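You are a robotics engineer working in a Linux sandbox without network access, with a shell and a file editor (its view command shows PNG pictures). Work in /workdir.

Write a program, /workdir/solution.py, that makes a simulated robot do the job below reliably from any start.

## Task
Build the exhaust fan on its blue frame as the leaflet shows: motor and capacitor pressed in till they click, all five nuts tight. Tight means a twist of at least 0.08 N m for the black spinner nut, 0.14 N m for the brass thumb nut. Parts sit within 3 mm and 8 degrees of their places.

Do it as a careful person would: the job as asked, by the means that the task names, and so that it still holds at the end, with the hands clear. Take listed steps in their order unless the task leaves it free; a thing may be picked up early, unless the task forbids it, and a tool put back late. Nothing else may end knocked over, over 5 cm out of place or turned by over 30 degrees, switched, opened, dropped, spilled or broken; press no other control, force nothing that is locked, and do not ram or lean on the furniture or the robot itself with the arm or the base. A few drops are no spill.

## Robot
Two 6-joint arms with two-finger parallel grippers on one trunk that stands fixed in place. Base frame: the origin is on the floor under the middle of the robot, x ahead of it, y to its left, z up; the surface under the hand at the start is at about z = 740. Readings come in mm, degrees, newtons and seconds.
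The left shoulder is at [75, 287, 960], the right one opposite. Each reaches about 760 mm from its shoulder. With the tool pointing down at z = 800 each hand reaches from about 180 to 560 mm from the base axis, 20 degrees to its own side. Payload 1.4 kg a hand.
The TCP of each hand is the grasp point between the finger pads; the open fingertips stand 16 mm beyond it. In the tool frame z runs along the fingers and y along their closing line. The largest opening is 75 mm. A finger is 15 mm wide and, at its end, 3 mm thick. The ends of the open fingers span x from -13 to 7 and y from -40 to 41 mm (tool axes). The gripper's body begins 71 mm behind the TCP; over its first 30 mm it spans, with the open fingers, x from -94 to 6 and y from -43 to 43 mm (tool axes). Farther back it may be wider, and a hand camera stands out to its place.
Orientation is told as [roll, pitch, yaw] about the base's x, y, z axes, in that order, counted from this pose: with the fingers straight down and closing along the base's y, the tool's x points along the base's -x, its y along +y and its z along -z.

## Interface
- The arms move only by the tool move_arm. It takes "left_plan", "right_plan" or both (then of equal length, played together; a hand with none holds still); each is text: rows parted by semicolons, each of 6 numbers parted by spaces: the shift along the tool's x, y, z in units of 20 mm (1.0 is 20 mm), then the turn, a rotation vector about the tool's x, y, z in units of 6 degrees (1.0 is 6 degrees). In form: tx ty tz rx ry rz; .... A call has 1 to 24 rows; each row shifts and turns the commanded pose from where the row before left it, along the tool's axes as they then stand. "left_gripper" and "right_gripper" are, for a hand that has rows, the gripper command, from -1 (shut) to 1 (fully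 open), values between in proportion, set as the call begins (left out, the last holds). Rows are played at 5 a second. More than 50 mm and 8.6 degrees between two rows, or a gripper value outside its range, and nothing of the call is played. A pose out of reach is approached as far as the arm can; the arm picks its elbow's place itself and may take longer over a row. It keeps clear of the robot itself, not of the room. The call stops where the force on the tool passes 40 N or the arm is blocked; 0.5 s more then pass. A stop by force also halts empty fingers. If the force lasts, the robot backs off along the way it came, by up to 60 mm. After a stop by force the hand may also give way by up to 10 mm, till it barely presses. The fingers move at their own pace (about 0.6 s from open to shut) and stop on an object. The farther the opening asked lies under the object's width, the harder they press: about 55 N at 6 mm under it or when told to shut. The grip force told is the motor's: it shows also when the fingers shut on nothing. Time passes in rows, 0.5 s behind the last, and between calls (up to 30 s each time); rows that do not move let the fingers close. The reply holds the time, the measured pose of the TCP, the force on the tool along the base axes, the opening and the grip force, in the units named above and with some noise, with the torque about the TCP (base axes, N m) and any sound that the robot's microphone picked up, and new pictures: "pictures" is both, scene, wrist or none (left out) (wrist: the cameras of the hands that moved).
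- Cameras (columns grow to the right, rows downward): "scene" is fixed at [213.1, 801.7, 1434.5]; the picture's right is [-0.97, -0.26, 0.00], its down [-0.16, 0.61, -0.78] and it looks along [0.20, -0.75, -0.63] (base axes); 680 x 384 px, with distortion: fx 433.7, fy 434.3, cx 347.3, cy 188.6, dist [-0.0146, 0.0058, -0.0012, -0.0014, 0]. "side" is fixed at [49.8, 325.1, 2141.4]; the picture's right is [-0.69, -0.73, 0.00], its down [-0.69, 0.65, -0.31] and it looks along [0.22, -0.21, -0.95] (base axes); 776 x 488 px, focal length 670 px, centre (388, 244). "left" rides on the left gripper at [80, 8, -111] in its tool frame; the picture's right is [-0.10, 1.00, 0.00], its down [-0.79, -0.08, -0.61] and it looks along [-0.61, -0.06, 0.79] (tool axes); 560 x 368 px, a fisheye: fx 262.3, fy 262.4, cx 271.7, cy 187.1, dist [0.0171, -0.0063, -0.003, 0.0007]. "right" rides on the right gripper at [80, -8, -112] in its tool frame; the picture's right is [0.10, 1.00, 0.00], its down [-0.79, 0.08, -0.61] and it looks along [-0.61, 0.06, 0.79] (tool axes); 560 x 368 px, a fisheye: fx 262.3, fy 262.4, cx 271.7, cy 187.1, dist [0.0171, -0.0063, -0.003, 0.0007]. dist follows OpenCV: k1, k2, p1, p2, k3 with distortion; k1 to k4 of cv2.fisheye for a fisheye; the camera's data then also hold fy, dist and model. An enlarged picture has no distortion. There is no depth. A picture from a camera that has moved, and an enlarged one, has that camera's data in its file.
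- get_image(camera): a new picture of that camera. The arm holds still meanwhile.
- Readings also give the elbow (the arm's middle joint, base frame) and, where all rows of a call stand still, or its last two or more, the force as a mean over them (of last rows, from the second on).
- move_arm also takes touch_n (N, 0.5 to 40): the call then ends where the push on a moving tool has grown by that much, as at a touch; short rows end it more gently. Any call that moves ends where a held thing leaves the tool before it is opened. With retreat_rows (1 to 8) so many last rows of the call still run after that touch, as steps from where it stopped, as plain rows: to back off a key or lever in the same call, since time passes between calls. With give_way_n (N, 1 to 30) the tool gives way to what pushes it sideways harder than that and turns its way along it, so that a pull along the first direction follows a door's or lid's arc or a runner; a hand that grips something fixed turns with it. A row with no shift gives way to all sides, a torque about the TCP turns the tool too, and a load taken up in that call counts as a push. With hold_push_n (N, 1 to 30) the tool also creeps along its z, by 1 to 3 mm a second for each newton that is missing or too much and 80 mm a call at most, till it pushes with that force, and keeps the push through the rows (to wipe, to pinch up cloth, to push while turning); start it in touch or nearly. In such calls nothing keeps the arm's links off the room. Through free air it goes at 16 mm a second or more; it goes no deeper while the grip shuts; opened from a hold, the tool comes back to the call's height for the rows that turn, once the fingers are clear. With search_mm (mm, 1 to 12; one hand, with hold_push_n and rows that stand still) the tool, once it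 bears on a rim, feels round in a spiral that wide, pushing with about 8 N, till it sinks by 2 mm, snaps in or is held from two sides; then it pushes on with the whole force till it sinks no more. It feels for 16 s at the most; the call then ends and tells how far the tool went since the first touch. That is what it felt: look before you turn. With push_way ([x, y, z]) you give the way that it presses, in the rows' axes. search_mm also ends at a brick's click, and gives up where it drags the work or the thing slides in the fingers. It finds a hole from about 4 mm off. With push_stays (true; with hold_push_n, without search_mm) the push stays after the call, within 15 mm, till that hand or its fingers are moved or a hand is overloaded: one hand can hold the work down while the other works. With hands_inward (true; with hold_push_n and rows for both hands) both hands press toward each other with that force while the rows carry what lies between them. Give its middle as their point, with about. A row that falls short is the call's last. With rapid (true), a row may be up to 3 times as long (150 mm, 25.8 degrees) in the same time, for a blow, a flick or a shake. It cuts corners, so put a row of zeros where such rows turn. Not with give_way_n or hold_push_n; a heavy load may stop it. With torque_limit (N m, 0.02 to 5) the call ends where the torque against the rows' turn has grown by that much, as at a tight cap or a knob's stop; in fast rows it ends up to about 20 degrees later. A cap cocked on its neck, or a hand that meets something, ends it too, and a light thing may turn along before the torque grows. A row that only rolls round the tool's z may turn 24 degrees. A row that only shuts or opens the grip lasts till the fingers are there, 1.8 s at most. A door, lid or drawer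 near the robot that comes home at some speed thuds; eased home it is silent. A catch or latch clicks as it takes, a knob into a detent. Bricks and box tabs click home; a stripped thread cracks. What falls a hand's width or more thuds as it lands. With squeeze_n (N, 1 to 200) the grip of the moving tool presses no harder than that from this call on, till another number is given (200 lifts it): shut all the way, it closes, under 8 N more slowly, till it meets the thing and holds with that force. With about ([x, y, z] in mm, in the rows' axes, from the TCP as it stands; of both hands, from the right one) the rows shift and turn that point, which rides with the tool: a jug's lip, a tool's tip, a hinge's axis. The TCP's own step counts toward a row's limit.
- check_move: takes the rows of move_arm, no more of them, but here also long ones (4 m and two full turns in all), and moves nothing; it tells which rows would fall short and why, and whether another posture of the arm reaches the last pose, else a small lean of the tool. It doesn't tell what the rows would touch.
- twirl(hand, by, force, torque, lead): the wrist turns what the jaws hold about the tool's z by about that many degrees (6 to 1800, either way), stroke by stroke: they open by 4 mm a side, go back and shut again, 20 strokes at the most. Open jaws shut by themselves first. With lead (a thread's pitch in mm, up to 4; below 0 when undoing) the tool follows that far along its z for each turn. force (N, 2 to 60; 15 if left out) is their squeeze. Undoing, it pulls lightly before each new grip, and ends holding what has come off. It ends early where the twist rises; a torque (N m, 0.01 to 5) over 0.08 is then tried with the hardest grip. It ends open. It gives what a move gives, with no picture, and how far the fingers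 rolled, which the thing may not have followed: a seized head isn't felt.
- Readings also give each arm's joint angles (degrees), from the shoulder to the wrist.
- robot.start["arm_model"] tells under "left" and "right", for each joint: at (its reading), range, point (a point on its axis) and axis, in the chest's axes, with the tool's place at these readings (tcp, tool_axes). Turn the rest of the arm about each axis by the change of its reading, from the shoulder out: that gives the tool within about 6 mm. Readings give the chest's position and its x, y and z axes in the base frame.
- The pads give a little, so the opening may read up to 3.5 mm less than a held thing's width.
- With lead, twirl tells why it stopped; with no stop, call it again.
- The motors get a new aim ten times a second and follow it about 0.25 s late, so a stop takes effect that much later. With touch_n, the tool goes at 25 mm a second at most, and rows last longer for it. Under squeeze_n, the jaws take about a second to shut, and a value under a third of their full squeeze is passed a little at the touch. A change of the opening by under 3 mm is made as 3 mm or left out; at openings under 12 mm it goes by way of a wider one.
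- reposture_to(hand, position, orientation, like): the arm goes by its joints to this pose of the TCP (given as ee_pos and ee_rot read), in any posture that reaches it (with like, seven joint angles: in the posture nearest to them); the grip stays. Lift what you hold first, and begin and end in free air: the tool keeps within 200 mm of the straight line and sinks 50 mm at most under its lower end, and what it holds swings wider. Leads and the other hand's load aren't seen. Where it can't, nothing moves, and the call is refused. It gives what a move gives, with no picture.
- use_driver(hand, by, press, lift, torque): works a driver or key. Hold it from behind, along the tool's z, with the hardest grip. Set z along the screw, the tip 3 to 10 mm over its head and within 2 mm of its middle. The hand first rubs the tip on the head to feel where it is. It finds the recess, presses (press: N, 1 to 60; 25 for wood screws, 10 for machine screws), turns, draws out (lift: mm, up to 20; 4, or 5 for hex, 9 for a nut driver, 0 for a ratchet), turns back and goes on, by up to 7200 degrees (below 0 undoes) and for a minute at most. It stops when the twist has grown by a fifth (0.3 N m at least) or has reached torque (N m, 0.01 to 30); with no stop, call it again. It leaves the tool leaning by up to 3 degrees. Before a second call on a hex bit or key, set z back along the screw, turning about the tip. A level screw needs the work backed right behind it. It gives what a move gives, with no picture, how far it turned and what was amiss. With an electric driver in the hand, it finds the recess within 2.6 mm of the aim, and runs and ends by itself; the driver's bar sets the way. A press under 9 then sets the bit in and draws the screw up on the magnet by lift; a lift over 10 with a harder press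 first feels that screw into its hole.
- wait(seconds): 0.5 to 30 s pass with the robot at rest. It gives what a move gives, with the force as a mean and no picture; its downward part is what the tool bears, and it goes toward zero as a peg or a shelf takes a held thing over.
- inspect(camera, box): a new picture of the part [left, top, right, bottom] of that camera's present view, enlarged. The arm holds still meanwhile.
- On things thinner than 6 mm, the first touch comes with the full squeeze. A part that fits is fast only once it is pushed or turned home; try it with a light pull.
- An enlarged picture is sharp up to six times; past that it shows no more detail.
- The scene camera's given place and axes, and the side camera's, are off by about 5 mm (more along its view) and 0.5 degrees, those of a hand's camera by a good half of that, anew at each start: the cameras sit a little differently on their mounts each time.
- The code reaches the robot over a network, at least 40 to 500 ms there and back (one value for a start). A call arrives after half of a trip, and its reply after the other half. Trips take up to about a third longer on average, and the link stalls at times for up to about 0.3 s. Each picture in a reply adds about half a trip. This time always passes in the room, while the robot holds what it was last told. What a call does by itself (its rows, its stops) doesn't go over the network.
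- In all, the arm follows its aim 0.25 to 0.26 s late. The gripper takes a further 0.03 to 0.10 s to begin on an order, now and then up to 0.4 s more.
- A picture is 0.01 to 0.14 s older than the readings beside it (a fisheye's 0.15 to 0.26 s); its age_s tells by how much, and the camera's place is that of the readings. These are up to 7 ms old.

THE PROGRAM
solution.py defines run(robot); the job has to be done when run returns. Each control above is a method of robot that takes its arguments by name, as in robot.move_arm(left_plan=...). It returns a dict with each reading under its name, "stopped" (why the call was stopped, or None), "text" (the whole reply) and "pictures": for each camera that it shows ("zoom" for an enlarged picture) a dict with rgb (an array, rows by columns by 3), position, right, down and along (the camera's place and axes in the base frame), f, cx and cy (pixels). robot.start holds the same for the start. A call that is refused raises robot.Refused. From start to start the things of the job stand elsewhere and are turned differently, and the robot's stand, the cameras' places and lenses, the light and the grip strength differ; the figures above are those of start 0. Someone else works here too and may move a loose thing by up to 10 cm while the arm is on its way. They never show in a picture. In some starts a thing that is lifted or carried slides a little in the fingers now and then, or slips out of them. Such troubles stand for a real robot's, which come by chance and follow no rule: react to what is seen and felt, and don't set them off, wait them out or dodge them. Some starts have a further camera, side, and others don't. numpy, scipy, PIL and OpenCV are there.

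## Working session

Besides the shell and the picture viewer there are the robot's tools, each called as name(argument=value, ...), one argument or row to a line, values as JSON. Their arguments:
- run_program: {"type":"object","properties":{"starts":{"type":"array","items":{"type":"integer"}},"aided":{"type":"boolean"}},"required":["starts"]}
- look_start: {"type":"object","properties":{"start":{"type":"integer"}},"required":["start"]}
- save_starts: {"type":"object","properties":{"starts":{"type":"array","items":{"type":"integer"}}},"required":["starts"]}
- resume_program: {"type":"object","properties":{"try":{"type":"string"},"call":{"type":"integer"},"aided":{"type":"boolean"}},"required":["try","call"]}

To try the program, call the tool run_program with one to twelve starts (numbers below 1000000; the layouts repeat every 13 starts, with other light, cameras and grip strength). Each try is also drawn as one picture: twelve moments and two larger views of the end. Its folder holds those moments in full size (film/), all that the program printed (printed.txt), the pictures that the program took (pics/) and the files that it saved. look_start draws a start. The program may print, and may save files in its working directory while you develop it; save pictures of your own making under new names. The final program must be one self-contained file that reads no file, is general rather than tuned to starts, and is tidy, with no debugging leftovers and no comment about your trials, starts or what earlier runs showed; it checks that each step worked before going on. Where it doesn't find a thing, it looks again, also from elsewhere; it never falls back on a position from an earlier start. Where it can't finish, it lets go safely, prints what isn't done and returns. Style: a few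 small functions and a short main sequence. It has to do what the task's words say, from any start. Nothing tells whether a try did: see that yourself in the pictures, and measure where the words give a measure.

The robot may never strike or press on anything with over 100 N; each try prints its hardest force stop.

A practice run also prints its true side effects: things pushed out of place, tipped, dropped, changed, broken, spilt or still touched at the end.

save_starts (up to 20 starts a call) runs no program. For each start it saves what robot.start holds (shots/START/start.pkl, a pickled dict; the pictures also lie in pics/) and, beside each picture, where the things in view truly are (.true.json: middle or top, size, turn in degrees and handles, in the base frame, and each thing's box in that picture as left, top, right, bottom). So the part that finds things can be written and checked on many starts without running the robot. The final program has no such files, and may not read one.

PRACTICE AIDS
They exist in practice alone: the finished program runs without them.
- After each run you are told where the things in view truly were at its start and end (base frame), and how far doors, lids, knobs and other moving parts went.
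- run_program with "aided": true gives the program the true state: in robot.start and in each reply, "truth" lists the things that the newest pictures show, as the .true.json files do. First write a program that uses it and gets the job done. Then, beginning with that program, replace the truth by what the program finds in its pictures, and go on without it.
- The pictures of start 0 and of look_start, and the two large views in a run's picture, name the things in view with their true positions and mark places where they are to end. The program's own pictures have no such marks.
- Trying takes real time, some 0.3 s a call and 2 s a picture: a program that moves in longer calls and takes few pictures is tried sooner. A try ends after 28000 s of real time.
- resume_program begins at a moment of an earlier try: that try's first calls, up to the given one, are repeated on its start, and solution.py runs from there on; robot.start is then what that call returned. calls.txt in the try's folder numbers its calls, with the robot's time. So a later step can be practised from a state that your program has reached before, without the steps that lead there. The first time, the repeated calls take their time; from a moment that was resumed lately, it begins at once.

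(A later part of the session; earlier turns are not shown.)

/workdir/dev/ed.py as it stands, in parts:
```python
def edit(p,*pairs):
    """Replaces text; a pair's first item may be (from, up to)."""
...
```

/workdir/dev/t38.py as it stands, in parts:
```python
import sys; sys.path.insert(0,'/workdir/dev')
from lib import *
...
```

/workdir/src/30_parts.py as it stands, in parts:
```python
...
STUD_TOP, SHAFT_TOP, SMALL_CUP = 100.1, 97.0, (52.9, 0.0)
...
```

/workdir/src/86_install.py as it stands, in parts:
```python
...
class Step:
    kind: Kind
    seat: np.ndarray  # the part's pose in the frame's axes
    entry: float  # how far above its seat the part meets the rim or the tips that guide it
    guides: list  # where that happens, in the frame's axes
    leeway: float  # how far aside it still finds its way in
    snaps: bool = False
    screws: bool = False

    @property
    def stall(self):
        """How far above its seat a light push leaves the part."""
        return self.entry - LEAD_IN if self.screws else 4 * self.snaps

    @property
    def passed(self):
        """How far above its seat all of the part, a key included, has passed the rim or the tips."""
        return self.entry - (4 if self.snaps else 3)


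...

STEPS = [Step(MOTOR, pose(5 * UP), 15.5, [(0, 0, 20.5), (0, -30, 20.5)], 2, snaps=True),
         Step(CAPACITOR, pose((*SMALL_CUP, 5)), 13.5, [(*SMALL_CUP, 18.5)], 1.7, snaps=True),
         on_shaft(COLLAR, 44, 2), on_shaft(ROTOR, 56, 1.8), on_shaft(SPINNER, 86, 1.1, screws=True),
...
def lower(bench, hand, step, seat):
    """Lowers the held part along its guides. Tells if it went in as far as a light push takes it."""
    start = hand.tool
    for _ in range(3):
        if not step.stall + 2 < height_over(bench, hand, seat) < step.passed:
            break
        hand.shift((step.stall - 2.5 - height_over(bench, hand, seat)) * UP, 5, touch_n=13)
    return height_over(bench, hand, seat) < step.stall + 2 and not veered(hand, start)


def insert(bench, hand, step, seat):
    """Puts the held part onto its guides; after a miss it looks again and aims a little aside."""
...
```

```bash
cd /workdir && cat dev/build.sh dev/hooks.py exp/e11.py dev/sum.sh; ls runs/047_start3995 | grep ck_
```

```text
#!/bin/bash
# usage: dev/build.sh [experiment.py [checkpoint.pkl]]   (no argument: the plain final file)
cd /workdir
if [ -z "$1" ]; then cat src/*.py > solution.py; else cat src/*.py dev/hooks.py "$1" > solution.py; fi
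if [ -n "$2" ]; then python3 -c "
import base64,zlib,sys
print('CK=%r'%base64.b85encode(zlib.compress(open(sys.argv[1],'rb').read())))" "$2" >> solution.py; fi
python3 -m py_compile solution.py && wc -l solution.py


# ================================================================ DEV HOOKS (not in the final file)
import pickle, time, traceback, os
np.set_printoptions(precision=2, suppress=True, linewidth=220)
DEV = dict(log=[], n=0, out=None, clock=0, truth=None, t0=time.time(), pics=0, calls=0)
def say(*a):
    if DEV['out'] is None: DEV['out'] = open('dev.txt', 'w')
    DEV['out'].write('%6.1f #%d ' % (DEV['clock'], DEV['calls']) + ' '.join(str(np.round(x, 2)) if isinstance(x, (np.ndarray, float)) else str(x) for x in a) + '\n'); DEV['out'].flush()
def overlay(view, items, gamma=0.7):
    im = (255*(view.rgb[..., ::-1]/255.)**gamma).astype(np.uint8).copy()
    for k, (shape, place) in enumerate(items):
        e = view.edges_of(shape, place)
        if len(e):
            for u in view.pixels(carry(place, e[:, :3])):
                cv2.circle(im, tuple((u*16).astype(int)), 12, [(0,255,0),(255,0,255),(0,255,255),(255,255,0)][k%4], -1, cv2.LINE_AA, 4)
    return im
def snap(view, items=(), tag=''):
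    cv2.imwrite('o%04d_%s.jpg' % (DEV['calls'], tag), overlay(view, items), [1, 88])
class Spy:
    def __init__(self, robot): self._r = robot; self.start = robot.start; self.Refused = robot.Refused; DEV['truth'] = robot.start.get('truth')
    def __getattr__(self, name):
        def f(**k):
            r = getattr(self._r, name)(**k); DEV['calls'] += 1
            DEV['clock'] = r.get('clock', DEV['clock']); DEV['pics'] += len(r.get('pictures') or {})
            if r.get('truth'): DEV['truth'] = r['truth']
            DEV['log'].append((name, k, {a: b for a, b in r.items() if a != 'pictures'}, {a: {x: y for x, y in b.items() if x != 'rgb'} for a, b in (r.get('pictures') or {}).items()}))
            if r.get('stopped'): say('STOPPED', name, r['stopped'])
            return r
        return f
def truth(word):
    return [t for t in DEV['truth'] if word in t['name']]
def extra(r):
    """The reply's text without the readings."""
    return ' | '.join(l for l in r['text'].split('\n') if not l.startswith(('left_', 'right_', 'chest', 'clock')))
def guarded(main):
    def run(robot):
        try: main(Spy(robot))
        except Exception: say(traceback.format_exc()); print(traceback.format_exc()[-120:])
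        say('END pics', DEV['pics'], 'real', round(time.time()-DEV['t0']), 'cpu', round(time.process_time()))
        pickle.dump(DEV['log'], open('log.pkl', 'wb'))
    return run
KIND_WORDS = {'rotor': ROTOR, 'guard': GUARD, 'duct': DUCT, 'motor': MOTOR, 'spacer': SPACER, 'capacitor': CAPACITOR, 'spinner': SPINNER, 'thumb': NUT, 'collar': COLLAR}
ALL_KINDS = {k.name: k for k in LOOSE_KINDS + [FRAME, BOARD]}
def pp(p):
    return '[%.1f %.1f %.1f|t%.1f b%.0f y%.1f]' % (*p[:3, 3], angle_between(p[:3, 2], UP), bearing(p[:3, 2]), bearing(p[:3, 0]))
def checkpoint(bench, tag):
    def part(p): return None if p is None else (p.kind.name, dict({k: v for k, v in vars(p).items() if k != 'kind'}, step=None if p.step is None else STEPS.index(p.step)))
    hands = [dict({k: v for k, v in vars(h).items() if k not in ('robot', 'reply', 'load', 'lens', 'plan')}, lens=dict(h.lens, rgb=h.lens['rgb'].shape)) for h in bench.hands]
    state = dict(hands=hands, frame=part(bench.frame), board=part(bench.board), parts=[part(p) for p in bench.parts], votes=bench.votes.clip(-100, 100).astype(np.int8), site=bench.site, calls=DEV['calls'], job=DEV.get('job', 0),
                 stations=[[(h.side, a, s) for h, a, s in st] for st in bench.stations],
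                 reply={k: v for k, v in max((h.reply for h in bench.hands), key=lambda r: r['clock']).items() if k not in ('pictures', 'truth')})
    pickle.dump(state, open('ck_%d_%s.pkl' % (DEV['calls'], tag), 'wb')); say('CHECKPOINT', tag)
def restore(robot, state):
    def part(p): return None if p is None else Part(ALL_KINDS[p[0]], **dict(p[1], step=None if p[1].get('step') is None else STEPS[p[1]['step']]))
    hands = []
    for d in state['hands']:
        h = Hand.__new__(Hand); vars(h).update(d); h.robot = robot; h.reply = state['reply']; h.load = h.plan = None; h.at_rest = False; h.clicked = False; h.gains = d.get('gains', np.ones(3)); h.lens = dict(h.lens, rgb=np.zeros(h.lens['rgb'], np.uint8)); hands.append(h)
    bench = Bench.__new__(Bench); Bench.__init__(bench, hands); bench.frame = part(state['frame']); bench.board = part(state['board']); bench.parts = [part(p) for p in state['parts']]
    bench.stations = [[(hands[int(s == 'right')], a, v) for s, a, v in st] for st in state.get('stations', [])]
    bench.site = state.get('site'); bench.votes = (state['votes'] if 'votes' in state else np.unpackbits(state['bare'])[:CELLS[0]*CELLS[1]].reshape(CELLS)).astype(int); DEV['calls'] = state['calls']; DEV['job'] = state.get('job', 0)
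    return bench
def embedded():
    import base64, zlib
    return pickle.loads(zlib.decompress(base64.b85decode(CK))) if 'CK' in globals() else None
def traced(name, show):
    inner = globals()[name]
    def f(*a, **k):
        r = inner(*a, **k); show(r, *a, **k); return r
    globals()[name] = f
def show_plan(p, *a, **k):
    t = p.part.place @ p.grip; u = p.goal @ p.grip
    say('PLAN', p.part.kind.name, p.hand.side, 'final' if p.final else 'via', pp(p.part.place), '->', pp(p.goal), 'w', p.width, 'lean %.0f -> %.0f' % (angle_between(t[:3, 2], -UP), angle_between(u[:3, 2], -UP)), 'j', p.hand.joints(t).round(), p.hand.joints(u).round())
traced('plan_move', show_plan)
def keep_view(view, tag, **more):
    names = {id(k.shape): n for n, k in ALL_KINDS.items()}; names.update({id(PALM): 'palm', id(FINGERS[1]): 'f1', id(FINGERS[-1]): 'f-1'})
    pickle.dump(dict(png=cv2.imencode('.png', view.rgb)[1], f=view.focal, c=view.centre, fisheye=view.fisheye, camera=view.camera, blockers=[(names.get(id(s)), p) for s, p in view.blockers], **more), open('v%04d_%s.pkl' % (DEV['calls'], tag), 'wb'))
def show_examine(r, kind, view, guesses, *a):
    say('  examine', kind.name, 'mark %.2f' % r[1], None if r[0] is None else pp(r[0]), '' if r[0] is None or len(guesses) > 1 else 'moved %s' % change_to(r[0], guesses[0]).round(1))
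    if r[1] < DEV.get('keep', 0.62): keep_view(view, 'ex', kind=kind.name, guesses=guesses, args=a, result=r)
    if DEV.get('snaps', 1): snap(view, [(kind.shape, guesses[0] if r[0] is None else r[0])], kind.name.split()[0])
traced('examine', show_examine)
def show_load(r, hand, view):
    if r < DEV.get('keep', 0.62): keep_view(view, 'load', kind=hand.load.kind.name, tool=hand.tool, held=hand.load.held, opening=hand.opening, mount=hand.mount)
    if DEV.get('snaps', 1): v = copy(view); v.blockers = hand_shapes(hand.tool, hand.opening); snap(v, [(hand.load.shape, hand.tool @ hand.load.held)], 'load')
traced('sight_load', show_load)
traced('sight_load', lambda r, hand, view: say('  load share %.2f' % r, 'held', hand.load.held[:3, 3], turn_of(hand.load.held @ np.diag([-1, 1, -1, 1])), 'width', hand.opening))
traced('pick', lambda r, bench, plan: r and say('  picked', plan.part.kind.name, 'width', plan.hand.opening, 'force', plan.hand.force, 'held', plan.part.held[:3, 3], 'nominal', inverse(plan.grip)[:3, 3]))

_sink = Hand.sink_to
def sink_traced(self, tool, *a, **k):
    n = DEV['calls']; _sink(self, tool, *a, **k); say('  sink', DEV['calls'] - n, 'left', change_to(tool, self.tool))
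Hand.sink_to = sink_traced

def rel(bench, hand, seat):
    p = inverse(bench.frame.place @ seat) @ hand.tool @ hand.load.held
    return 'rel %s %s F %s strain %s w %.1f' % (p[:3, 3].round(1), turn_of(p).round(1), hand.force, hand.strain[:3].round(1), hand.opening)
def brief(*words):
    return [(t['centre'], t['yaw'], t['tilt']) for w in words for t in (truth(w) if DEV['truth'] else []) if w == 'frame' or t['centre'][2] > 765]
_lower = lower
def lower(bench, hand, step, seat):
    say('  RAN IN', step.kind.name, 'entry', step.entry, rel(bench, hand, seat)); r = _lower(bench, hand, step, seat); say('  LOWER', 'in' if r else 'MISS', rel(bench, hand, seat), 'clicked' * hand.load.clicked); return r
_follow = follow_frame
def follow_frame(bench, hand, views, *a):
    old = bench.frame.place
    try: r = _follow(bench, hand, views, *a)
    except Trouble:
        keep_view(views[0], 'frame', frame=old); snap(views[0], [(FRAME.shape, old)], 'lost'); raise
    say('  frame share %.2f' % r, 'moved', change_to(bench.frame.place, old).round(1), pp(bench.frame.place), brief('frame'))
    if r < 0.55: keep_view(views[0], 'frame', frame=old)
    if DEV.get('snaps', 1):
        for k, v in enumerate(views): snap(v, [((FRAME_WITH_SPINNER if bench.built_in(SPINNER) else FRAME).shape, bench.frame.place)], 'frame%d' % k)
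    return r
traced('press_home', lambda r, bench, hand, seat: say('  PRESSED', hand.load.clicked, rel(bench, hand, seat)))
traced('credence', lambda r, view, part: say('    credence %.2f' % r))
def show_sweep(r, hand, middle, start, end, speed, **o):
    if end > start: p = inverse(middle) @ hand.tool @ hand.load.held; say('    sweep %.0f->%.0f v%.0f' % (start, rolled(hand, middle), speed), p[:3, 3].round(1), 'Tz', hand.twist, 'w', hand.opening, 'STOP' * bool(r), hand.reply.get('heard') or '')
traced('sweep', show_sweep)
traced('rehearse', lambda r, hand, tool, trails: say('  rehearse off', change_to(hand.tool, tool).round(1), 'trail', trails[-1]))

def _trouble(self, msg): Exception.__init__(self, msg); say('TROUBLE', msg, [f.name for f in traceback.extract_stack()[-9:-1] if f.name not in ('f', 'logged')]); DEV['troubles'] = DEV.get('troubles', []) + ['#%d %s' % (DEV['calls'], msg[:50])]
Trouble.__init__ = _trouble
traced('solve_errors', lambda r, hands, stations: say('  cal', len(stations[-1]), stations[-1][-1][0].side, pp(r[0]), 'miss %.1f' % r[1]))
traced('choose_site', lambda r, bench: say('SITE', pp(r)))
traced('set_down', lambda r, bench, plan: say('  SET DOWN', plan.part.kind.name, pp(plan.part.place), 'off', change_to(plan.part.place, plan.goal).round(1)))
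traced('take_stock', lambda r, bench: say('TOOK STOCK', pp(bench.frame.place) if bench.stations else '', 'lacking', [k.name for k in lacking(bench)]))
traced('shows_on_guides', lambda r, bench, hand, part: say('  SEAT' if r else '  SEAT-MISS', part.kind.name, r))
traced('put_aside', lambda r, bench, part, *a: say('  PUT ASIDE', part.kind.name))
def telling(job):
    def f(bench):
        try: return job(bench)
        except Trouble: raise
        except Exception as e:
            say('TROUBLE-ERROR', traceback.format_exc()); DEV['troubles'] = DEV.get('troubles', []) + ['#%d %r' % (DEV['calls'], e)]; raise
    return f
take_stock = telling(take_stock)
_persevere = persevere
def persevere(bench, job):
    k = DEV.get('job', 0); name = ALL_JOBS[k][0]; say('JOB', k, name)
    r = _persevere(bench, telling(job)); DEV['job'] = k + 1
    if job is survey: say('PARTS', 'lacking', [k.name for k in lacking(bench)], *['\n      %s %s' % (p.kind.name, pp(p.place)) for p in bench.things])
    if job is calibrate: say('ERRORS', *[h.errors for h in bench.hands])
    say('DONE' if r is None else 'FAILED', name, brief(name.split()[0], 'frame'))
    if r is None: checkpoint(bench, 'j%d' % (k + 1))
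    if k + 1 >= DEV.get('last', 99) or len(DEV.get('troubles', [])) > DEV.get('patience', 99): return r or 'dev stop'
    return r
ALL_JOBS = list(JOBS)
_run = run
def whole(robot):
    global Bench, Hand
    ck = embedded()
    if ck:
        bench = restore(robot, ck); JOBS[:ck['job']] = []; Bench = lambda hands: bench; Hand = lambda *a: None
    _run(robot); print(DEV.get('troubles', []))
DEV['patience']=7
run=guarded(whole)
#!/bin/bash
# usage: dev/sum.sh RUN  - the short story of a try
grep -E "PLAN|TROUBLE|FAILED|SITE|TOOK|MISS|END|Error|left the tool" /workdir/runs/$1/dev.txt | sed -E 's/ j \[.*//; s/ \[.(whole|run|persevere).*//; s/\|t[0-9.]+ b-?[0-9]+ y[-0-9.]+//g; s/ w [0-9.]+//; s/ F \[.*//; s/\.[0-9]([] ])/\1/g' | cut -c1-${2:-130}
ck_100_j2.pkl
ck_290_j3.pkl
ck_332_j4.pkl
ck_386_j5.pkl
ck_42_j1.pkl
ck_476_j6.pkl
ck_583_j7.pkl
ck_616_j8.pkl
ck_655_j9.pkl
ck_754_j10.pkl
ck_788_j11.pkl
ck_819_j12.pkl
ck_849_j13.pkl
ck_878_j14.pkl
ck_914_j15.pkl
ck_946_j16.pkl
```

```bash
cd /workdir && python3 - <<'E'
import sys; sys.path.insert(0,'/workdir/dev'); from ed import edit
edit('src/86_install.py',
('''    snaps: bool = False
    screws: bool = False
''','''    bite: float = 3  # how far past the rim or the tips it has to be for all of it, a key included, to be guided
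    snaps: bool = False
    screws: bool = False
'''),
('''
    @property
    def passed(self):
        """How far above its seat all of the part, a key included, has passed the rim or the tips."""
        return self.entry - (4 if self.snaps else 3)
''',''),
("(0, -30, 20.5)], 2, snaps=True)","(0, -30, 20.5)], 2, bite=4, snaps=True)"),
("[(*SMALL_CUP, 18.5)], 1.7, snaps=True)","[(*SMALL_CUP, 18.5)], 1.7, bite=2.4, snaps=True)"),
("< step.passed:","< step.entry - step.bite:"))
E
grep -n "passed" src/*.py; dev/build.sh exp/e11.py runs/047_start3995/ck_946_j16.pkl; tail -30 runs/047_start3995/dev.txt | cut -c1-200
```

```text
2369 solution.py
1940.5 #1183   examine thumb nut mark 0.54 [281.6 -152.9 751.0|t90.4 b-175 y54.0] 
1940.5 #1183     credence 1.00
1952.8 #1188   examine thumb nut mark 1.00 [496.5 -345.3 741.3|t0.2 b121 y-0.0] 
1952.8 #1188     credence 1.00
1952.8 #1189   examine thumb nut mark 0.57 [279.7 -159.3 751.3|t89.3 b-175 y128.7] 
1952.8 #1189     credence 1.00
1952.8 #1190   examine thumb nut mark 0.99 [558.8 -274.3 741.5|t0.1 b113 y-0.0] 
1952.8 #1190     credence 1.00
1952.8 #1191   examine thumb nut mark 0.63 [445.0 -276.4 744.6|t58.9 b-3 y-13.0] 
1952.8 #1191     credence 1.00
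1963.3 #1195   examine thumb nut mark 0.52 [275.0 -158.0 751.5|t91.7 b-179 y69.3] 
1963.3 #1195     credence 1.00
2005.9 #1222   examine thumb nut mark 0.54 [280.0 -155.9 752.1|t90.1 b-175 y84.6] 
2005.9 #1222     credence 1.00
2026.2 #1237 TOOK STOCK [355.6 -23.1 740.3|t0.2 b-64 y-111.0] lacking []
2026.2 #1237 TROUBLE no grip takes the thumb nut to its place ['persevere', 'persevere', 'install', 'put_in', 'fetch', 'plan_move']
2046.0 #1242   frame share 1.00 moved [ 1.2 -1.2  0.4  0.1 -0.  -0.3] [356.9 -24.3 740.4|t0.1 b-91 y-111.4] []
2046.0 #1243   frame share 1.00 moved [-0.   0.3 -0.1  0.1  0.1  0.1] [356.8 -24.1 740.4|t0.2 b-64 y-111.3] []
2065.5 #1257   examine thumb nut mark 0.67 [282.2 -154.5 750.8|t89.3 b-175 y129.2] 
2065.5 #1257     credence 1.00
2077.5 #1262   examine thumb nut mark 1.00 [496.9 -344.7 741.8|t0.3 b118 y-0.0] 
2077.5 #1262     credence 1.00
2077.5 #1263   examine thumb nut mark 0.64 [446.4 -276.2 743.9|t58.7 b-3 y-13.0] 
2077.5 #1263     credence 1.00
2077.5 #1264   examine thumb nut mark 1.00 [559.2 -273.7 742.1|t0.2 b138 y0.0] 
2077.5 #1264     credence 1.00
2085.5 #1267 TOOK STOCK [356.8 -24.1 740.4|t0.2 b-64 y-111.3] lacking []
2085.5 #1267 TROUBLE no grip takes the thumb nut to its place ['persevere', 'persevere', 'install', 'put_in', 'fetch', 'plan_move']
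2085.5 #1267 FAILED thumb nut []
2099.3 #1269 END pics 391 real 2288 cpu 483
```

resume_program(
  try="047_start3995",
  call=946,
)

```text
start 3995: the program ran to its end; ended at 2610 s after 514 calls; force stops 5, the hardest at 49 N; side effects: none; picture: runs/048_start3995/film.png
truly, at the start (base frame, mm): blue exhaust fan frame middle [521.0, -34.0, 791.0], turned -91.0 degrees; yellow shaft collar middle [265.0, -224.0, 746.0], turned -147.0 degrees; small red rotor middle [334.0, -19.0, 755.0], turned -22.0 degrees; cream duct ring middle [392.0, 157.0, 756.0], turned -94.0 degrees; small black guard middle [598.0, 176.0, 759.0], turned -1.0 degrees; long spacer middle [418.0, -185.0, 786.0], turned 90.0 degrees; long spacer middle [418.0, -235.0, 786.0], turned 90.0 degrees; long spacer middle [418.0, -285.0, 786.0], turned 90.0 degrees; long spacer middle [418.0, -335.0, 786.0], turned 90.0 degrees; small grey motor middle [520.0, -200.0, 762.0], turned -42.0 degrees; small round capacitor middle [694.0, -295.0, 750.0], turned -148.0 degrees; black spinner nut middle [638.0, -165.0, 749.0], turned 99.0 degrees; brass thumb nut middle [499.0, -354.0, 747.0], turned -90.0 degrees; brass thumb nut middle [565.0, -284.0, 747.0], turned 91.0 degrees; brass thumb nut middle [285.0, -176.0, 751.0], turned -87.0 degrees; brass thumb nut middle [456.0, -283.0, 750.0], turned 138.0 degrees
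truly, at the end (base frame, mm): blue exhaust fan frame middle [354.0, -35.0, 791.0], turned -92.0 degrees; yellow shaft collar middle [353.0, -36.0, 791.0], turned -28.0 degrees; small red rotor middle [352.0, -36.0, 812.0], turned 146.0 degrees; cream duct ring middle [354.0, -35.0, 808.0], turned -92.0 degrees; small black guard middle [354.0, -35.0, 844.0], turned -92.0 degrees; long spacer middle [422.0, 28.0, 784.0], turned -147.0 degrees; long spacer middle [416.0, -105.0, 784.0], turned 117.0 degrees; long spacer middle [291.0, 34.0, 784.0], turned 77.0 degrees; long spacer middle [285.0, -98.0, 784.0], turned -122.0 degrees; small grey motor middle [349.0, -35.0, 792.0], turned -93.0 degrees; small round capacitor middle [351.0, -88.0, 766.0], turned 156.0 degrees; black spinner nut middle [354.0, -35.0, 836.0], turned -22.0 degrees; brass thumb nut middle [285.0, -99.0, 835.0], turned -39.0 degrees; brass thumb nut middle [291.0, 33.0, 835.0], turned -72.0 degrees; brass thumb nut middle [422.0, 28.0, 835.0], turned -6.0 degrees; brass thumb nut middle [417.0, -104.0, 835.0], turned -12.0 degrees
The fan is built.
['#996 no grip takes the thumb nut to its place', '#1163 the thumb nut did not stay where it was put']
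```

```bash
cd /workdir && dev/sum.sh 048_start3995 170; grep -n "STOPPED" runs/048_start3995/dev.txt | cut -c1-200; grep -n -i "force" runs/048_start3995/calls.txt | head
```

```text
   0 #946 PLAN guard right final [354 -24 824] -> [350 -30 824] lean 10 -> 10
1544 #965 PLAN thumb nut right via [275 -156 751] -> [300 97 751] lean 31 -> 11
1598 #996 TROUBLE no grip takes the thumb nut to its place
1662 #1027 TOOK STOCK [350 -30 740] lacking []
1662 #1027 PLAN thumb nut left via [309 96 751] -> [400 120 740] lean 40 -> 50
1711 #1058 PLAN thumb nut left final [401 115 738] -> [419 32 827] lean 0 -> 0
1874 #1127 PLAN thumb nut right via [445 -274 746] -> [490 -220 740] lean 14 -> 45
1938 #1163 TROUBLE the thumb nut did not stay where it was put
1999 #1200 TOOK STOCK [354 -28 740] lacking []
1999 #1200 PLAN thumb nut right via [490 -211 751] -> [492 -232 751] lean 0 -> 0
2049 #1230 PLAN thumb nut right via [485 -232 751] -> [478 -120 740] lean 49 -> 40
2103 #1263 PLAN thumb nut right final [478 -119 736] -> [417 -97 827] lean 0 -> 0
2261 #1323 PLAN thumb nut right final [560 -273 740] -> [296 40 828] lean 0 -> 0
2434 #1395 PLAN thumb nut right final [498 -344 740] -> [285 -93 829] lean 0 -> 0
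2609 #1460 END pics 77 real 2937 cpu 109
67:1863.4 #1118 STOPPED move_arm stopped in row 8 (left hand): the torque grew by the amount asked; the commanded pose is now the measured one
83:1928.5 #1155 STOPPED move_arm stopped in row 1 (right hand): the force on the tool passed its limit at 41 N (the readings are from after the stop); the commanded pose is now the measured one
84:1929.6 #1156 STOPPED move_arm stopped in row 1 (right hand): the force on the tool passed its limit at 49 N (the readings are from after the stop); the commanded pose is now the measured one
85:1930.7 #1157 STOPPED move_arm stopped in row 1 (right hand): the force on the tool passed its limit at 46 N (the readings are from after the stop); the commanded pose is now the measured one
86:1931.8 #1158 STOPPED move_arm stopped in row 1 (right hand): the force on the tool passed its limit at 48 N (the readings are from after the stop); the commanded pose is now the measured one
88:1933.1 #1159 STOPPED move_arm stopped in row 4 (right hand): the force on the tool passed its limit at 47 N (the readings are from after the stop); the commanded pose is now the measured one
152:2249.5 #1314 STOPPED move_arm stopped in row 10 (right hand): the torque grew by the amount asked; the commanded pose is now the measured one
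184:2423.7 #1387 STOPPED move_arm stopped in row 7 (right hand): the torque grew by the amount asked; the commanded pose is now the measured one
215:2590.2 #1449 STOPPED move_arm stopped in row 21 (right hand): the torque grew by the amount asked; the commanded pose is now the measured one
```

View /workdir/runs/048_start3995/film.png

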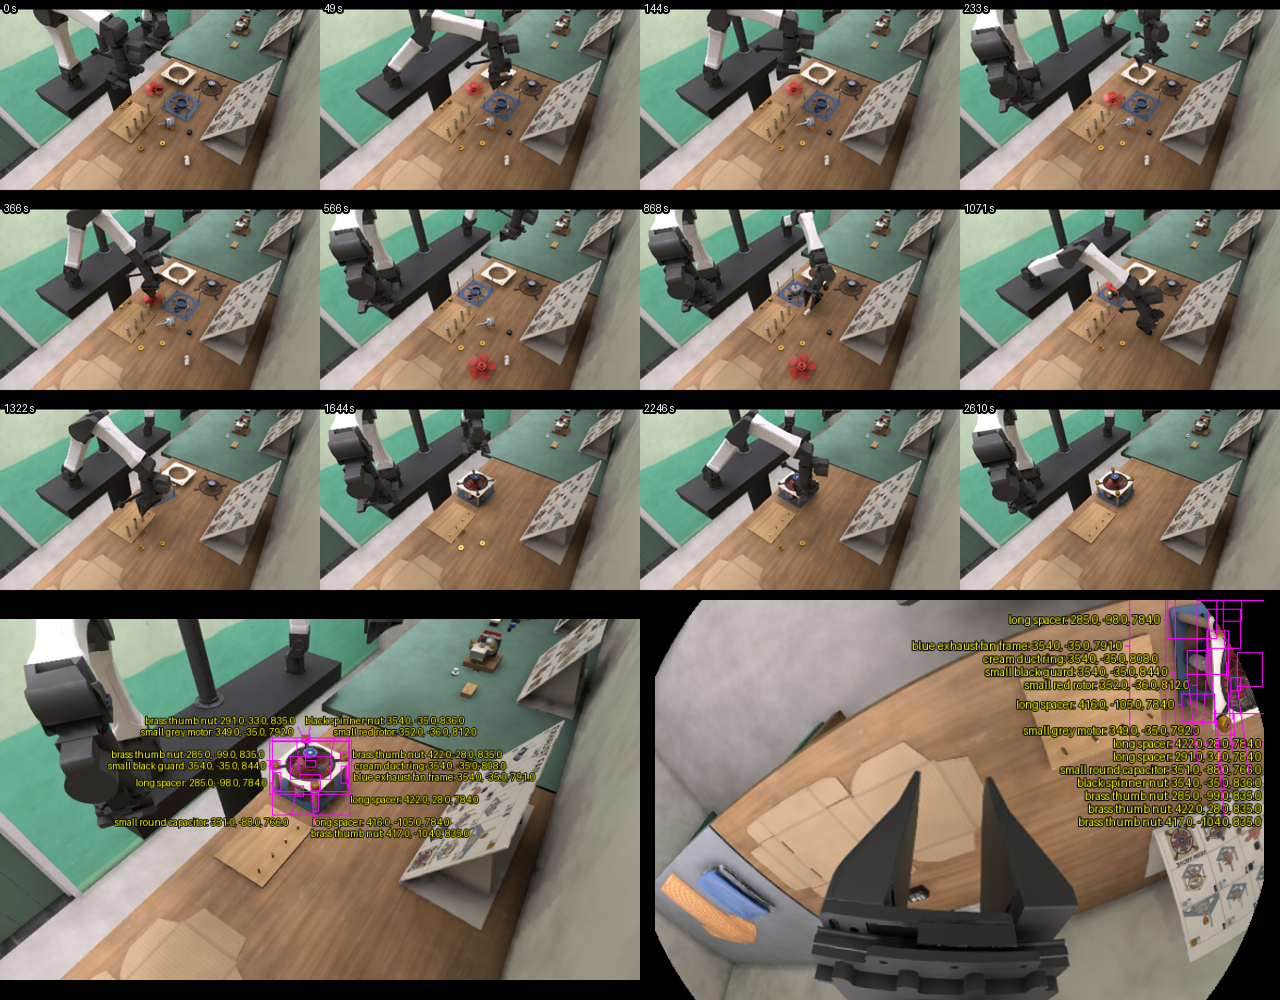

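```bash
cd /workdir && sed -n 1,30p runs/048_start3995/dev.txt | cut -c1-220; echo ...; sed -n 72,100p runs/048_start3995/dev.txt | cut -c1-220; cat dev/log.py
```

```text
   0.0 #946 JOB 16 thumb nut
   0.0 #946 PLAN guard right final [354.9 -24.9 824.6|t0.5 b71 y-110.9] -> [350.0 -30.0 824.0|t0.0 b170 y-90.0] w 43.0 lean 10 -> 10 j [42. 33. 87. 50. -2.  5.] [ 42.  31.  90.  49.   2. -15.]
1528.0 #950   frame share 0.99 moved [ 1.3  2.4 -0.1  0.5  0.  -0.2] [356.0 -23.1 740.5|t0.2 b-36 y-111.1] []
1532.5 #955   sink 3 left [ 0.21 -0.25 -0.96  0.22  0.1   0.04]
1544.4 #965   frame share 0.87 moved [ 1.3 -0.6  1.3  0.3  0.1 -1.2] [351.3 -28.3 741.3|t0.3 b-79 y-91.9] []
1544.4 #965   SEAT guard True
1544.4 #965 PLAN thumb nut right via [275.2 -156.1 751.7|t91.6 b-179 y21.6] -> [300.3 97.5 751.9|t91.6 b60 y154.5] w 15.0 lean 31 -> 11 j [  3.  25. 152.  -1.  29.  95.] [ 67.  61.  65.  57. -11. -80.]
1563.5 #970   examine thumb nut mark 0.49 [278.6 -153.7 752.1|t91.1 b-175 y10.4] moved [ 3.4  2.4  0.3 -0.5  0.4  4.2]
1563.5 #970   examine thumb nut mark 0.53 [279.7 -155.2 745.2|t91.3 b-175 y19.6] moved [ 4.5  0.9 -1.6 -0.3  0.2  4.1]
1563.5 #970   examine thumb nut mark 0.55 [278.9 -153.2 756.4|t91.8 b-175 y37.4] moved [ 3.6  2.9 -0.4  0.6 -0.2  4.6]
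1567.6 #974   examine thumb nut mark 0.61 [279.4 -153.3 752.5|t92.2 b-174 y34.7] moved [ 0.5 -0.1  0.7  0.1 -0.4  0.5]
1571.4 #978   sink 4 left [-0.45 -0.19 -0.11  0.    0.19  0.01]
1575.2 #981   picked thumb nut width 14.6 force [ 0.7  1.3 -4.7] held [-0.17  7.5  11.32] nominal [-0.   7.5 11.3]
1586.4 #985   load share 0.60 held [ 0.9   7.93 12.03] [-79.51  45.79  47.38] width 14.6
1591.0 #990   sink 5 left [-0.64 -0.57 -0.26 -0.08  0.31 -0.09]
1598.1 #996   examine thumb nut mark 0.50 [311.3 93.2 751.0|t93.2 b62 y161.9] moved [11.  -4.3 -0.7 -1.8  0.1  2.5]
1598.1 #996   examine thumb nut mark 0.64 [312.5 92.3 748.3|t93.2 b63 y163.2] moved [12.3 -5.2  1.6 -2.3 -0.9  3.3]
1598.1 #996   SET DOWN thumb nut [312.5 92.3 748.3|t93.2 b63 y163.2] off [12.3 -5.2 -3.6 -2.3 -0.9  3.3]
1598.1 #996 TROUBLE no grip takes the thumb nut to its place ['persevere', 'persevere', 'install', 'put_in', 'fetch', 'plan_move']
1622.8 #1002   frame share 0.91 moved [ 0.1 -2.7  0.6  0.   0.  -0.3] [351.4 -31.0 740.6|t0.0 b-59 y-92.2] []
1622.8 #1003   frame share 0.99 moved [-0.5  0.2  0.   0.   0.1  0.2] [350.9 -30.8 740.6|t0.1 b-18 y-92.0] []
1631.6 #1008   examine thumb nut mark 0.67 [309.2 96.9 752.1|t89.8 b62 y72.9] 
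1631.6 #1008     credence 1.00
1653.9 #1022   examine thumb nut mark 1.00 [497.4 -344.2 741.3|t0.2 b140 y-0.0] 
1653.9 #1022     credence 1.00
1653.9 #1023   examine thumb nut mark 0.99 [559.9 -273.3 741.6|t0.2 b136 y-0.0] 
1653.9 #1023     credence 1.00
1653.9 #1024   examine thumb nut mark 0.63 [446.3 -275.5 744.2|t58.8 b-3 y-13.0] 
1653.9 #1024     credence 1.00
1662.5 #1027 TOOK STOCK [350.9 -30.8 740.6|t0.1 b-18 y-92.0] lacking []
...
1874.4 #1127 DONE thumb nut []
1874.4 #1127 CHECKPOINT j17
1874.4 #1127 JOB 17 thumb nut
1874.4 #1127 PLAN thumb nut right via [445.0 -274.7 746.6|t58.8 b-3 y-13.0] -> [490.0 -220.0 740.0|t0.0 b0 y0.0] w 22.5 lean 14 -> 45 j [ 2. 66. 56. 72. -3. 12.] [ 12.  33. 130. -28. -10.  11.]
1896.9 #1134   examine thumb nut mark 0.58 [444.3 -274.4 748.3|t51.7 b3 y-10.7] moved [-0.7  0.3  1.7 -3.1 -7.1  4.5]
1901.8 #1140   examine thumb nut mark 0.44 [444.4 -274.2 747.7|t52.6 b4 y-11.0] moved [ 0.1  0.2  2.6 -0.3  0.9  0.3]
1901.8 #1140   examine thumb nut mark 0.38 [446.9 -274.3 741.7|t49.3 b5 y-10.0] moved [ 2.6  0.1  1.6 -0.5 -2.4  0.8]
1901.8 #1140   examine thumb nut mark 0.45 [443.2 -274.3 750.1|t51.7 b4 y-10.8] moved [-1.1  0.2 -0.1 -0.1  0.   0.1]
1905.9 #1144   sink 4 left [-0.84 -0.35 -1.02  0.02  0.22 -0.27]
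1909.5 #1147   picked thumb nut width 21.2 force [ 8.3  0.4 -2.5] held [ 8.93  0.   21.53] nominal [ 8.13  0.   20.43]
1923.1 #1152   load share 0.43 held [ 4.4   2.07 29.74] [-0.4  61.26  0.41] width 21.2
1928.5 #1155 STOPPED move_arm stopped in row 1 (right hand): the force on the tool passed its limit at 41 N (the readings are from after the stop); the commanded pose is now the measured one
1929.6 #1156 STOPPED move_arm stopped in row 1 (right hand): the force on the tool passed its limit at 49 N (the readings are from after the stop); the commanded pose is now the measured one
1930.7 #1157 STOPPED move_arm stopped in row 1 (right hand): the force on the tool passed its limit at 46 N (the readings are from after the stop); the commanded pose is now the measured one
1931.8 #1158 STOPPED move_arm stopped in row 1 (right hand): the force on the tool passed its limit at 48 N (the readings are from after the stop); the commanded pose is now the measured one
1931.8 #1158   sink 6 left [ -3.12  -1.65 -12.75  -0.68  -0.36  -0.55]
1933.1 #1159 STOPPED move_arm stopped in row 4 (right hand): the force on the tool passed its limit at 47 N (the readings are from after the stop); the commanded pose is now the measured one
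1938.1 #1163   examine thumb nut mark 0.25 [502.4 -207.4 740.7|t0.1 b116 y-0.0] moved [12.4 12.6  0.7 -0.1 -0.1 -0. ]
1938.1 #1163   examine thumb nut mark 0.08 [509.8 -213.7 735.8|t0.1 b177 y0.0] moved [19.8  6.3  0.8 -0.  -0.1  0. ]
1938.1 #1163   examine thumb nut mark 0.19 [493.9 -208.7 743.6|t0.1 b140 y0.0] moved [ 3.9 11.3 -1.4 -0.1 -0.1  0. ]
1938.1 #1163 TROUBLE the thumb nut did not stay where it was put ['persevere', 'persevere', 'install', 'put_in', 'fetch', 'set_down']
1949.7 #1168   frame share 1.00 moved [ 2.5 -1.   0.4 -0.   0.  -0.1] [355.3 -28.2 740.4|t0.1 b49 y-93.1] []
1949.7 #1169   frame share 0.99 moved [-0.9  0.1  0.  -0.   0.1  0.1] [354.4 -28.1 740.5|t0.2 b18 y-93.0] []
1966.3 #1180   examine thumb nut mark 0.61 [498.0 -207.9 751.0|t89.6 b20 y-29.2] 
1966.3 #1180     credence 1.00
1981.2 #1188   examine thumb nut mark 1.00 [497.0 -344.0 741.3|t0.2 b137 y0.0] 
1981.2 #1188     credence 1.00
1981.2 #1189   examine thumb nut mark 0.60 [491.0 -211.3 754.0|t90.4 b23 y-178.5] 
1981.2 #1189     credence 1.00
import sys,pickle,numpy as np
np.set_printoptions(precision=1,suppress=True,linewidth=200)
run,a,b=sys.argv[1],int(sys.argv[2]),int(sys.argv[3]); off=int(sys.argv[4]) if len(sys.argv)>4 else 0
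L=pickle.load(open(f'runs/{run}/log.pkl','rb'))
for i,(n,k,r,p) in enumerate(L,1+off):
    if a<=i<=b:
        s='left' if 'left_plan' in k or k.get('camera')=='left' or k.get('hand')=='left' else 'right'
        o={x:y for x,y in k.items() if not x.endswith('plan')}
        if n=='move_arm':
            rows=np.array([[float(v) for v in q.split()] for q in k[s+'_plan'].split(';')]); o['n']=len(rows); o['sum']=(rows.sum(0)*[20,20,20,6,6,6]).round(1).tolist()
        if s+'_ee_pos' in r: print(i,r['clock'],n[:5],s[0],o,r[s+'_ee_pos'],r[s+'_ee_rot'],'F',r[s+'_ft_force'],'T',r[s+'_wrist_torque'],'w',r[s+'_width'],r['stopped'] or '')
        else: print(i,n,o,[(q['position'],q.get('age_s')) for q in p.values()])
        ex=[l for l in r['text'].split('\n') if l and not l.startswith(('left_','right_','chest','clock','truth')) and 'it has an f' not in l and 'joints allow' not in l]
        if ex: print('     ',' | '.join(ex)[:500])
```

```bash
cd /workdir && cat src/78_plan.py
```

```text
# ---------------------------------------------------------------- choosing grips and routes

FINGERTIP = 16.3
SPINS = np.arange(0, 360, 10)
NEVER = 1e6


@dataclass
class Grips:
    """Ways to hold a kind of part: one row for each style, one column for each spin about the part's axis."""
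    tools: np.ndarray  # the tool's poses in the part's axes
    widths: np.ndarray
    leans: np.ndarray  # of the fingers from the part's axis
    costs: np.ndarray


@dataclass
class Plan:
    hand: Hand
    part: Part
    choice: tuple  # the style and the spin of the grip
    goal: np.ndarray  # where the part is to go
    final: bool

    @property
    def grip(self):
        return grips_for(self.part.kind).tools[self.choice]

    @property
    def width(self):
        return grips_for(self.part.kind).widths[self.choice[0]]

    @property
    def opening(self):
        return opening_for(self.part.kind, self.width)


def opening_for(kind, width):
    return min(FULLY_OPEN, width + 2 * kind.room)


@cache
def finger_points(opening):
    tip, root = (Shape(Block(piece)) for piece in (FINGER_TIP, FINGER_ROOT))
    points = np.vstack([tip.points, root.points[::3]]) + [0, opening / 2, 0]
    return np.vstack([points, points * [1, -1, 1]])


BODY_POINTS = np.vstack([point for shape in (PALM, CAMERA) for point in (shape.skin(19), shape.points[::40])])
SIGHT_LINE = np.linspace((20, 0, -22), (80, 0, -128), 16)  # along which the camera last sees a part before it is gripped


def spread(tools, points):
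    """The points of a hand at each of a stack of tool poses."""
    return points @ tools[:, :3, :3].transpose(0, 2, 1) + tools[:, None, :3, 3]


@cache
def grips_for(kind):
    def pinch(z, overreach, axes):
        return pose((0, kind.pinch_aside, z), axes) @ pose((0, 0, overreach - FINGERTIP))

    most = 150 if len(kind.tilts) > 1 else 50
    styles = [(pinch(z, overreach, tool_axes(0, lean)), kind.width, lean, rank + abs(lean) / 25)
              for rank, (z, overreach) in enumerate(kind.pinches) for lean in range(-most, most + 1, 5)]
    length = 2 * kind.shape.middle[2]
    if 90 in kind.tilts and length < 60:
        styles += [(pinch(length / 2, 5, turn(x=way) @ FINGERS_DOWN), length, 90, 6) for way in (90, -90)]
    tools = np.array([[spun(spin) @ style[0] for spin in SPINS] for style in styles])
    widths, leans, costs = (np.array(column, float) for column in list(zip(*styles))[1:])
    costs = np.repeat(costs[:, None], len(SPINS), 1)
    period = kind.symmetry // 10 or 1
    for row, width in enumerate(widths):
        fingers = finger_points(opening_for(kind, width))
        away = [kind.shape.distance(spread(tools[row, :period], points).reshape(-1, 3)).reshape(period, -1).min(1)
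                for points in (fingers[fingers[:, 2] > -5], fingers[fingers[:, 2] <= -5], BODY_POINTS)]
        clear = (away[0] > 1) & (away[1] > 3) & (away[2] > 9)
        costs[row] += np.tile(np.where(clear, 0, NEVER), len(SPINS) // period)
    if kind.pinch_aside:
        costs[:, SPINS % 90 != 0] = NEVER
    return Grips(tools, widths, leans, costs)


def gaps(tools, points, reliefs):
    """How high the points of a hand stay above each relief, at each of the tool's poses."""
    points = spread(tools, points)
    cells = cells_of(points)
    return np.array([(points[..., 2] - relief[cells]).min(1) for relief in reliefs])


def grip_costs(hand, kind, place, reliefs, rise=40):
    """What each grip costs for a part at a place, when the hand comes down from the given rise."""
    grips = grips_for(kind)
    tools = place @ grips.tools
    rows, columns = np.nonzero((grips.costs < NEVER) & (tools[..., 2, 2] < -0.52) & (abs(tools[..., 2, 1]) < 0.66))
    tools = tools[rows, columns]
    slack = np.minimum(hand.slack(tools), hand.slack(pose(rise * UP) @ tools))
    costs = np.full(grips.costs.shape, NEVER)
    for width in set(grips.widths):
        chosen = (slack > 3) & (grips.widths[rows] == width)
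        opened, shut, body = (gaps(tools[chosen], points, reliefs) for points in (
            finger_points(opening_for(kind, width)), finger_points(width), BODY_POINTS))
        crowding = np.dot([NEVER, 6, 2, 0.7], opened < 1.4) + np.dot([NEVER, 3], shut[:2] < 1.4)
        crowding += NEVER * (body[2] < 3) + 3 * (body[3] < 12)
        costs[rows[chosen], columns[chosen]] = crowding + np.maximum(28 - slack[chosen], 0) ** 2 / 100
    return costs + grips.costs + 8 * abs((place @ grips.tools)[..., 2, 1])


def blindness(kind, place, reliefs):
    """Costs for the grips whose camera cannot see past the things round a part that is to be picked up."""
    tools = place @ grips_for(kind).tools
    return np.dot([4, 4, 2], gaps(tools.reshape(-1, 4, 4), SIGHT_LINE, reliefs[1:]) < 0).reshape(tools.shape[:2])


def can_grip(bench, kind, place, reliefs):
    return any(grip_costs(hand, kind, place, reliefs).min() < NEVER for hand in bench.hands)


def lying(place):
    """The rotation of a part laid down with its top toward x."""
    over = place[:3, :3] if abs(place[2, 2]) < 0.7 else turn(y=90)
    return turn(z=-bearing(over[:, 2])) @ over


def resting(kind, spot, rotation):
    return pose(spot - UP * (kind.shape.points @ rotation[2]).min(), rotation) @ pose(-kind.shape.middle * [0, 0, rotation[2, 2] < 0.7])


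def free_spots(bench, part, keep_clear=None):
    """Some places, well apart, where the part could be set down."""
    room = bench.room(part) * (1 if keep_clear is None else ~keep_clear(GROUND))
    room = depth_in(room > 0) * CELL - part.shape.reach
    barred = (room < 6) | (abs(GROUND[..., 1]) > 460) | (GROUND[..., 0] > 620)
    merit = np.minimum(room, 35) - np.maximum(abs(GROUND[..., 1]) - 320, 0) / 2 - NEVER * barred
    spots = []
    for x, y in itertools.product((280, 400, 500), (-240, -120, 0, 120, 240)):
        scores = merit - 0.2 * norm(GROUND[..., :2] - (x, y), 2)
        spot = GROUND.reshape(-1, 3)[scores.argmax()].copy()
        if scores.max() > -NEVER / 2 and all(norm(spot[:2] - other[:2]) > 60 for other in spots):
            spots.append(np.r_[spot[:2], bench.floor(spot)])
    return spots


def cheapest(starts, ends, symmetry):
    """The best grip for going from one table of costs to another: its cost, hand, style, spin and further spin."""
    shifts = range(0, len(SPINS), symmetry // 10 or 1)
    total = starts + np.min([np.roll(ends, -shift, -1) for shift in shifts], 0)
    hand, style, spin = np.unravel_index(total.argmin(), total.shape)
    shift = min(shifts, key=lambda shift: ends[hand, style, (spin + shift) % len(SPINS)])
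    return total.min(), hand, style, spin, shift


def plan_move(bench, part, goals, symmetry, rise=40, dislike=lambda hand, tools: 0, keep_clear=None):
    """The first move of the best route that takes the part to one of the goals, by way of free spots if need be.
    dislike gives further costs for the tool's poses at a goal."""
    kind, reliefs, grips = part.kind, bench.reliefs(part), grips_for(part.kind)

    def costs_at(place, rise=40):
        return np.array([grip_costs(hand, kind, place, reliefs, rise) for hand in bench.hands])

    def options(start, targets):
        for place, ends, freedom, rest in targets:
            cost, *choice = cheapest(start, ends, freedom)
            yield cost + rest, place, rest == 0, choice

    def best(start, targets):
        return min(options(start, targets), key=lambda option: option[0], default=(NEVER, None, False, [0] * 4))

    targets = [(goal, costs_at(goal, rise) + [dislike(hand, goal @ grips.tools) + 0 * grips.costs for hand in bench.hands],
                symmetry, 0) for goal in goals]
    here = costs_at(bench.grounded(part)) + blindness(kind, part.place, reliefs)
    if best(here, targets)[0] > 12:
        spots = free_spots(bench, part, keep_clear)
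        stages = [[resting(kind, spot, np.eye(3)) for spot in spots]]
        if part.tilt > 20:
            stages.append([resting(kind, spot, turn(z=yaw) @ lying(part.place)) for spot in spots for yaw in range(0, 360, 30)])
        for stage, freedom in zip(stages, (0, kind.symmetry)):
            tables = [(place, costs_at(place)) for place in stage]
            onward = [(place, table, freedom, 8 + best(table + blindness(kind, place, reliefs), targets)[0])
                      for place, table in tables]
            targets += sorted(onward, key=lambda target: target[3])[:16]
    cost, place, final, (hand, style, spin, shift) = best(here, targets)
    if cost >= NEVER:
        raise Trouble("no grip takes the %s to its place" % kind.name)
    return Plan(bench.hands[hand], part, (style, spin), place @ spun(SPINS[shift]), final)


def plan_unloading(bench, plan):
    """The plan with a free spot for its goal, where the part is to rest the way it did before."""
    part, reliefs = plan.part, bench.reliefs(plan.part)
    goals = [resting(part.kind, spot, turn(z=yaw) @ part.place[:3, :3])
             for spot in free_spots(bench, part) for yaw in range(0, 360, 30)]
    goal = min([bench.grounded(part)] + goals, key=lambda goal: grip_costs(plan.hand, part.kind, goal, reliefs)[plan.choice])
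    return replace(plan, goal=goal, final=False)
```

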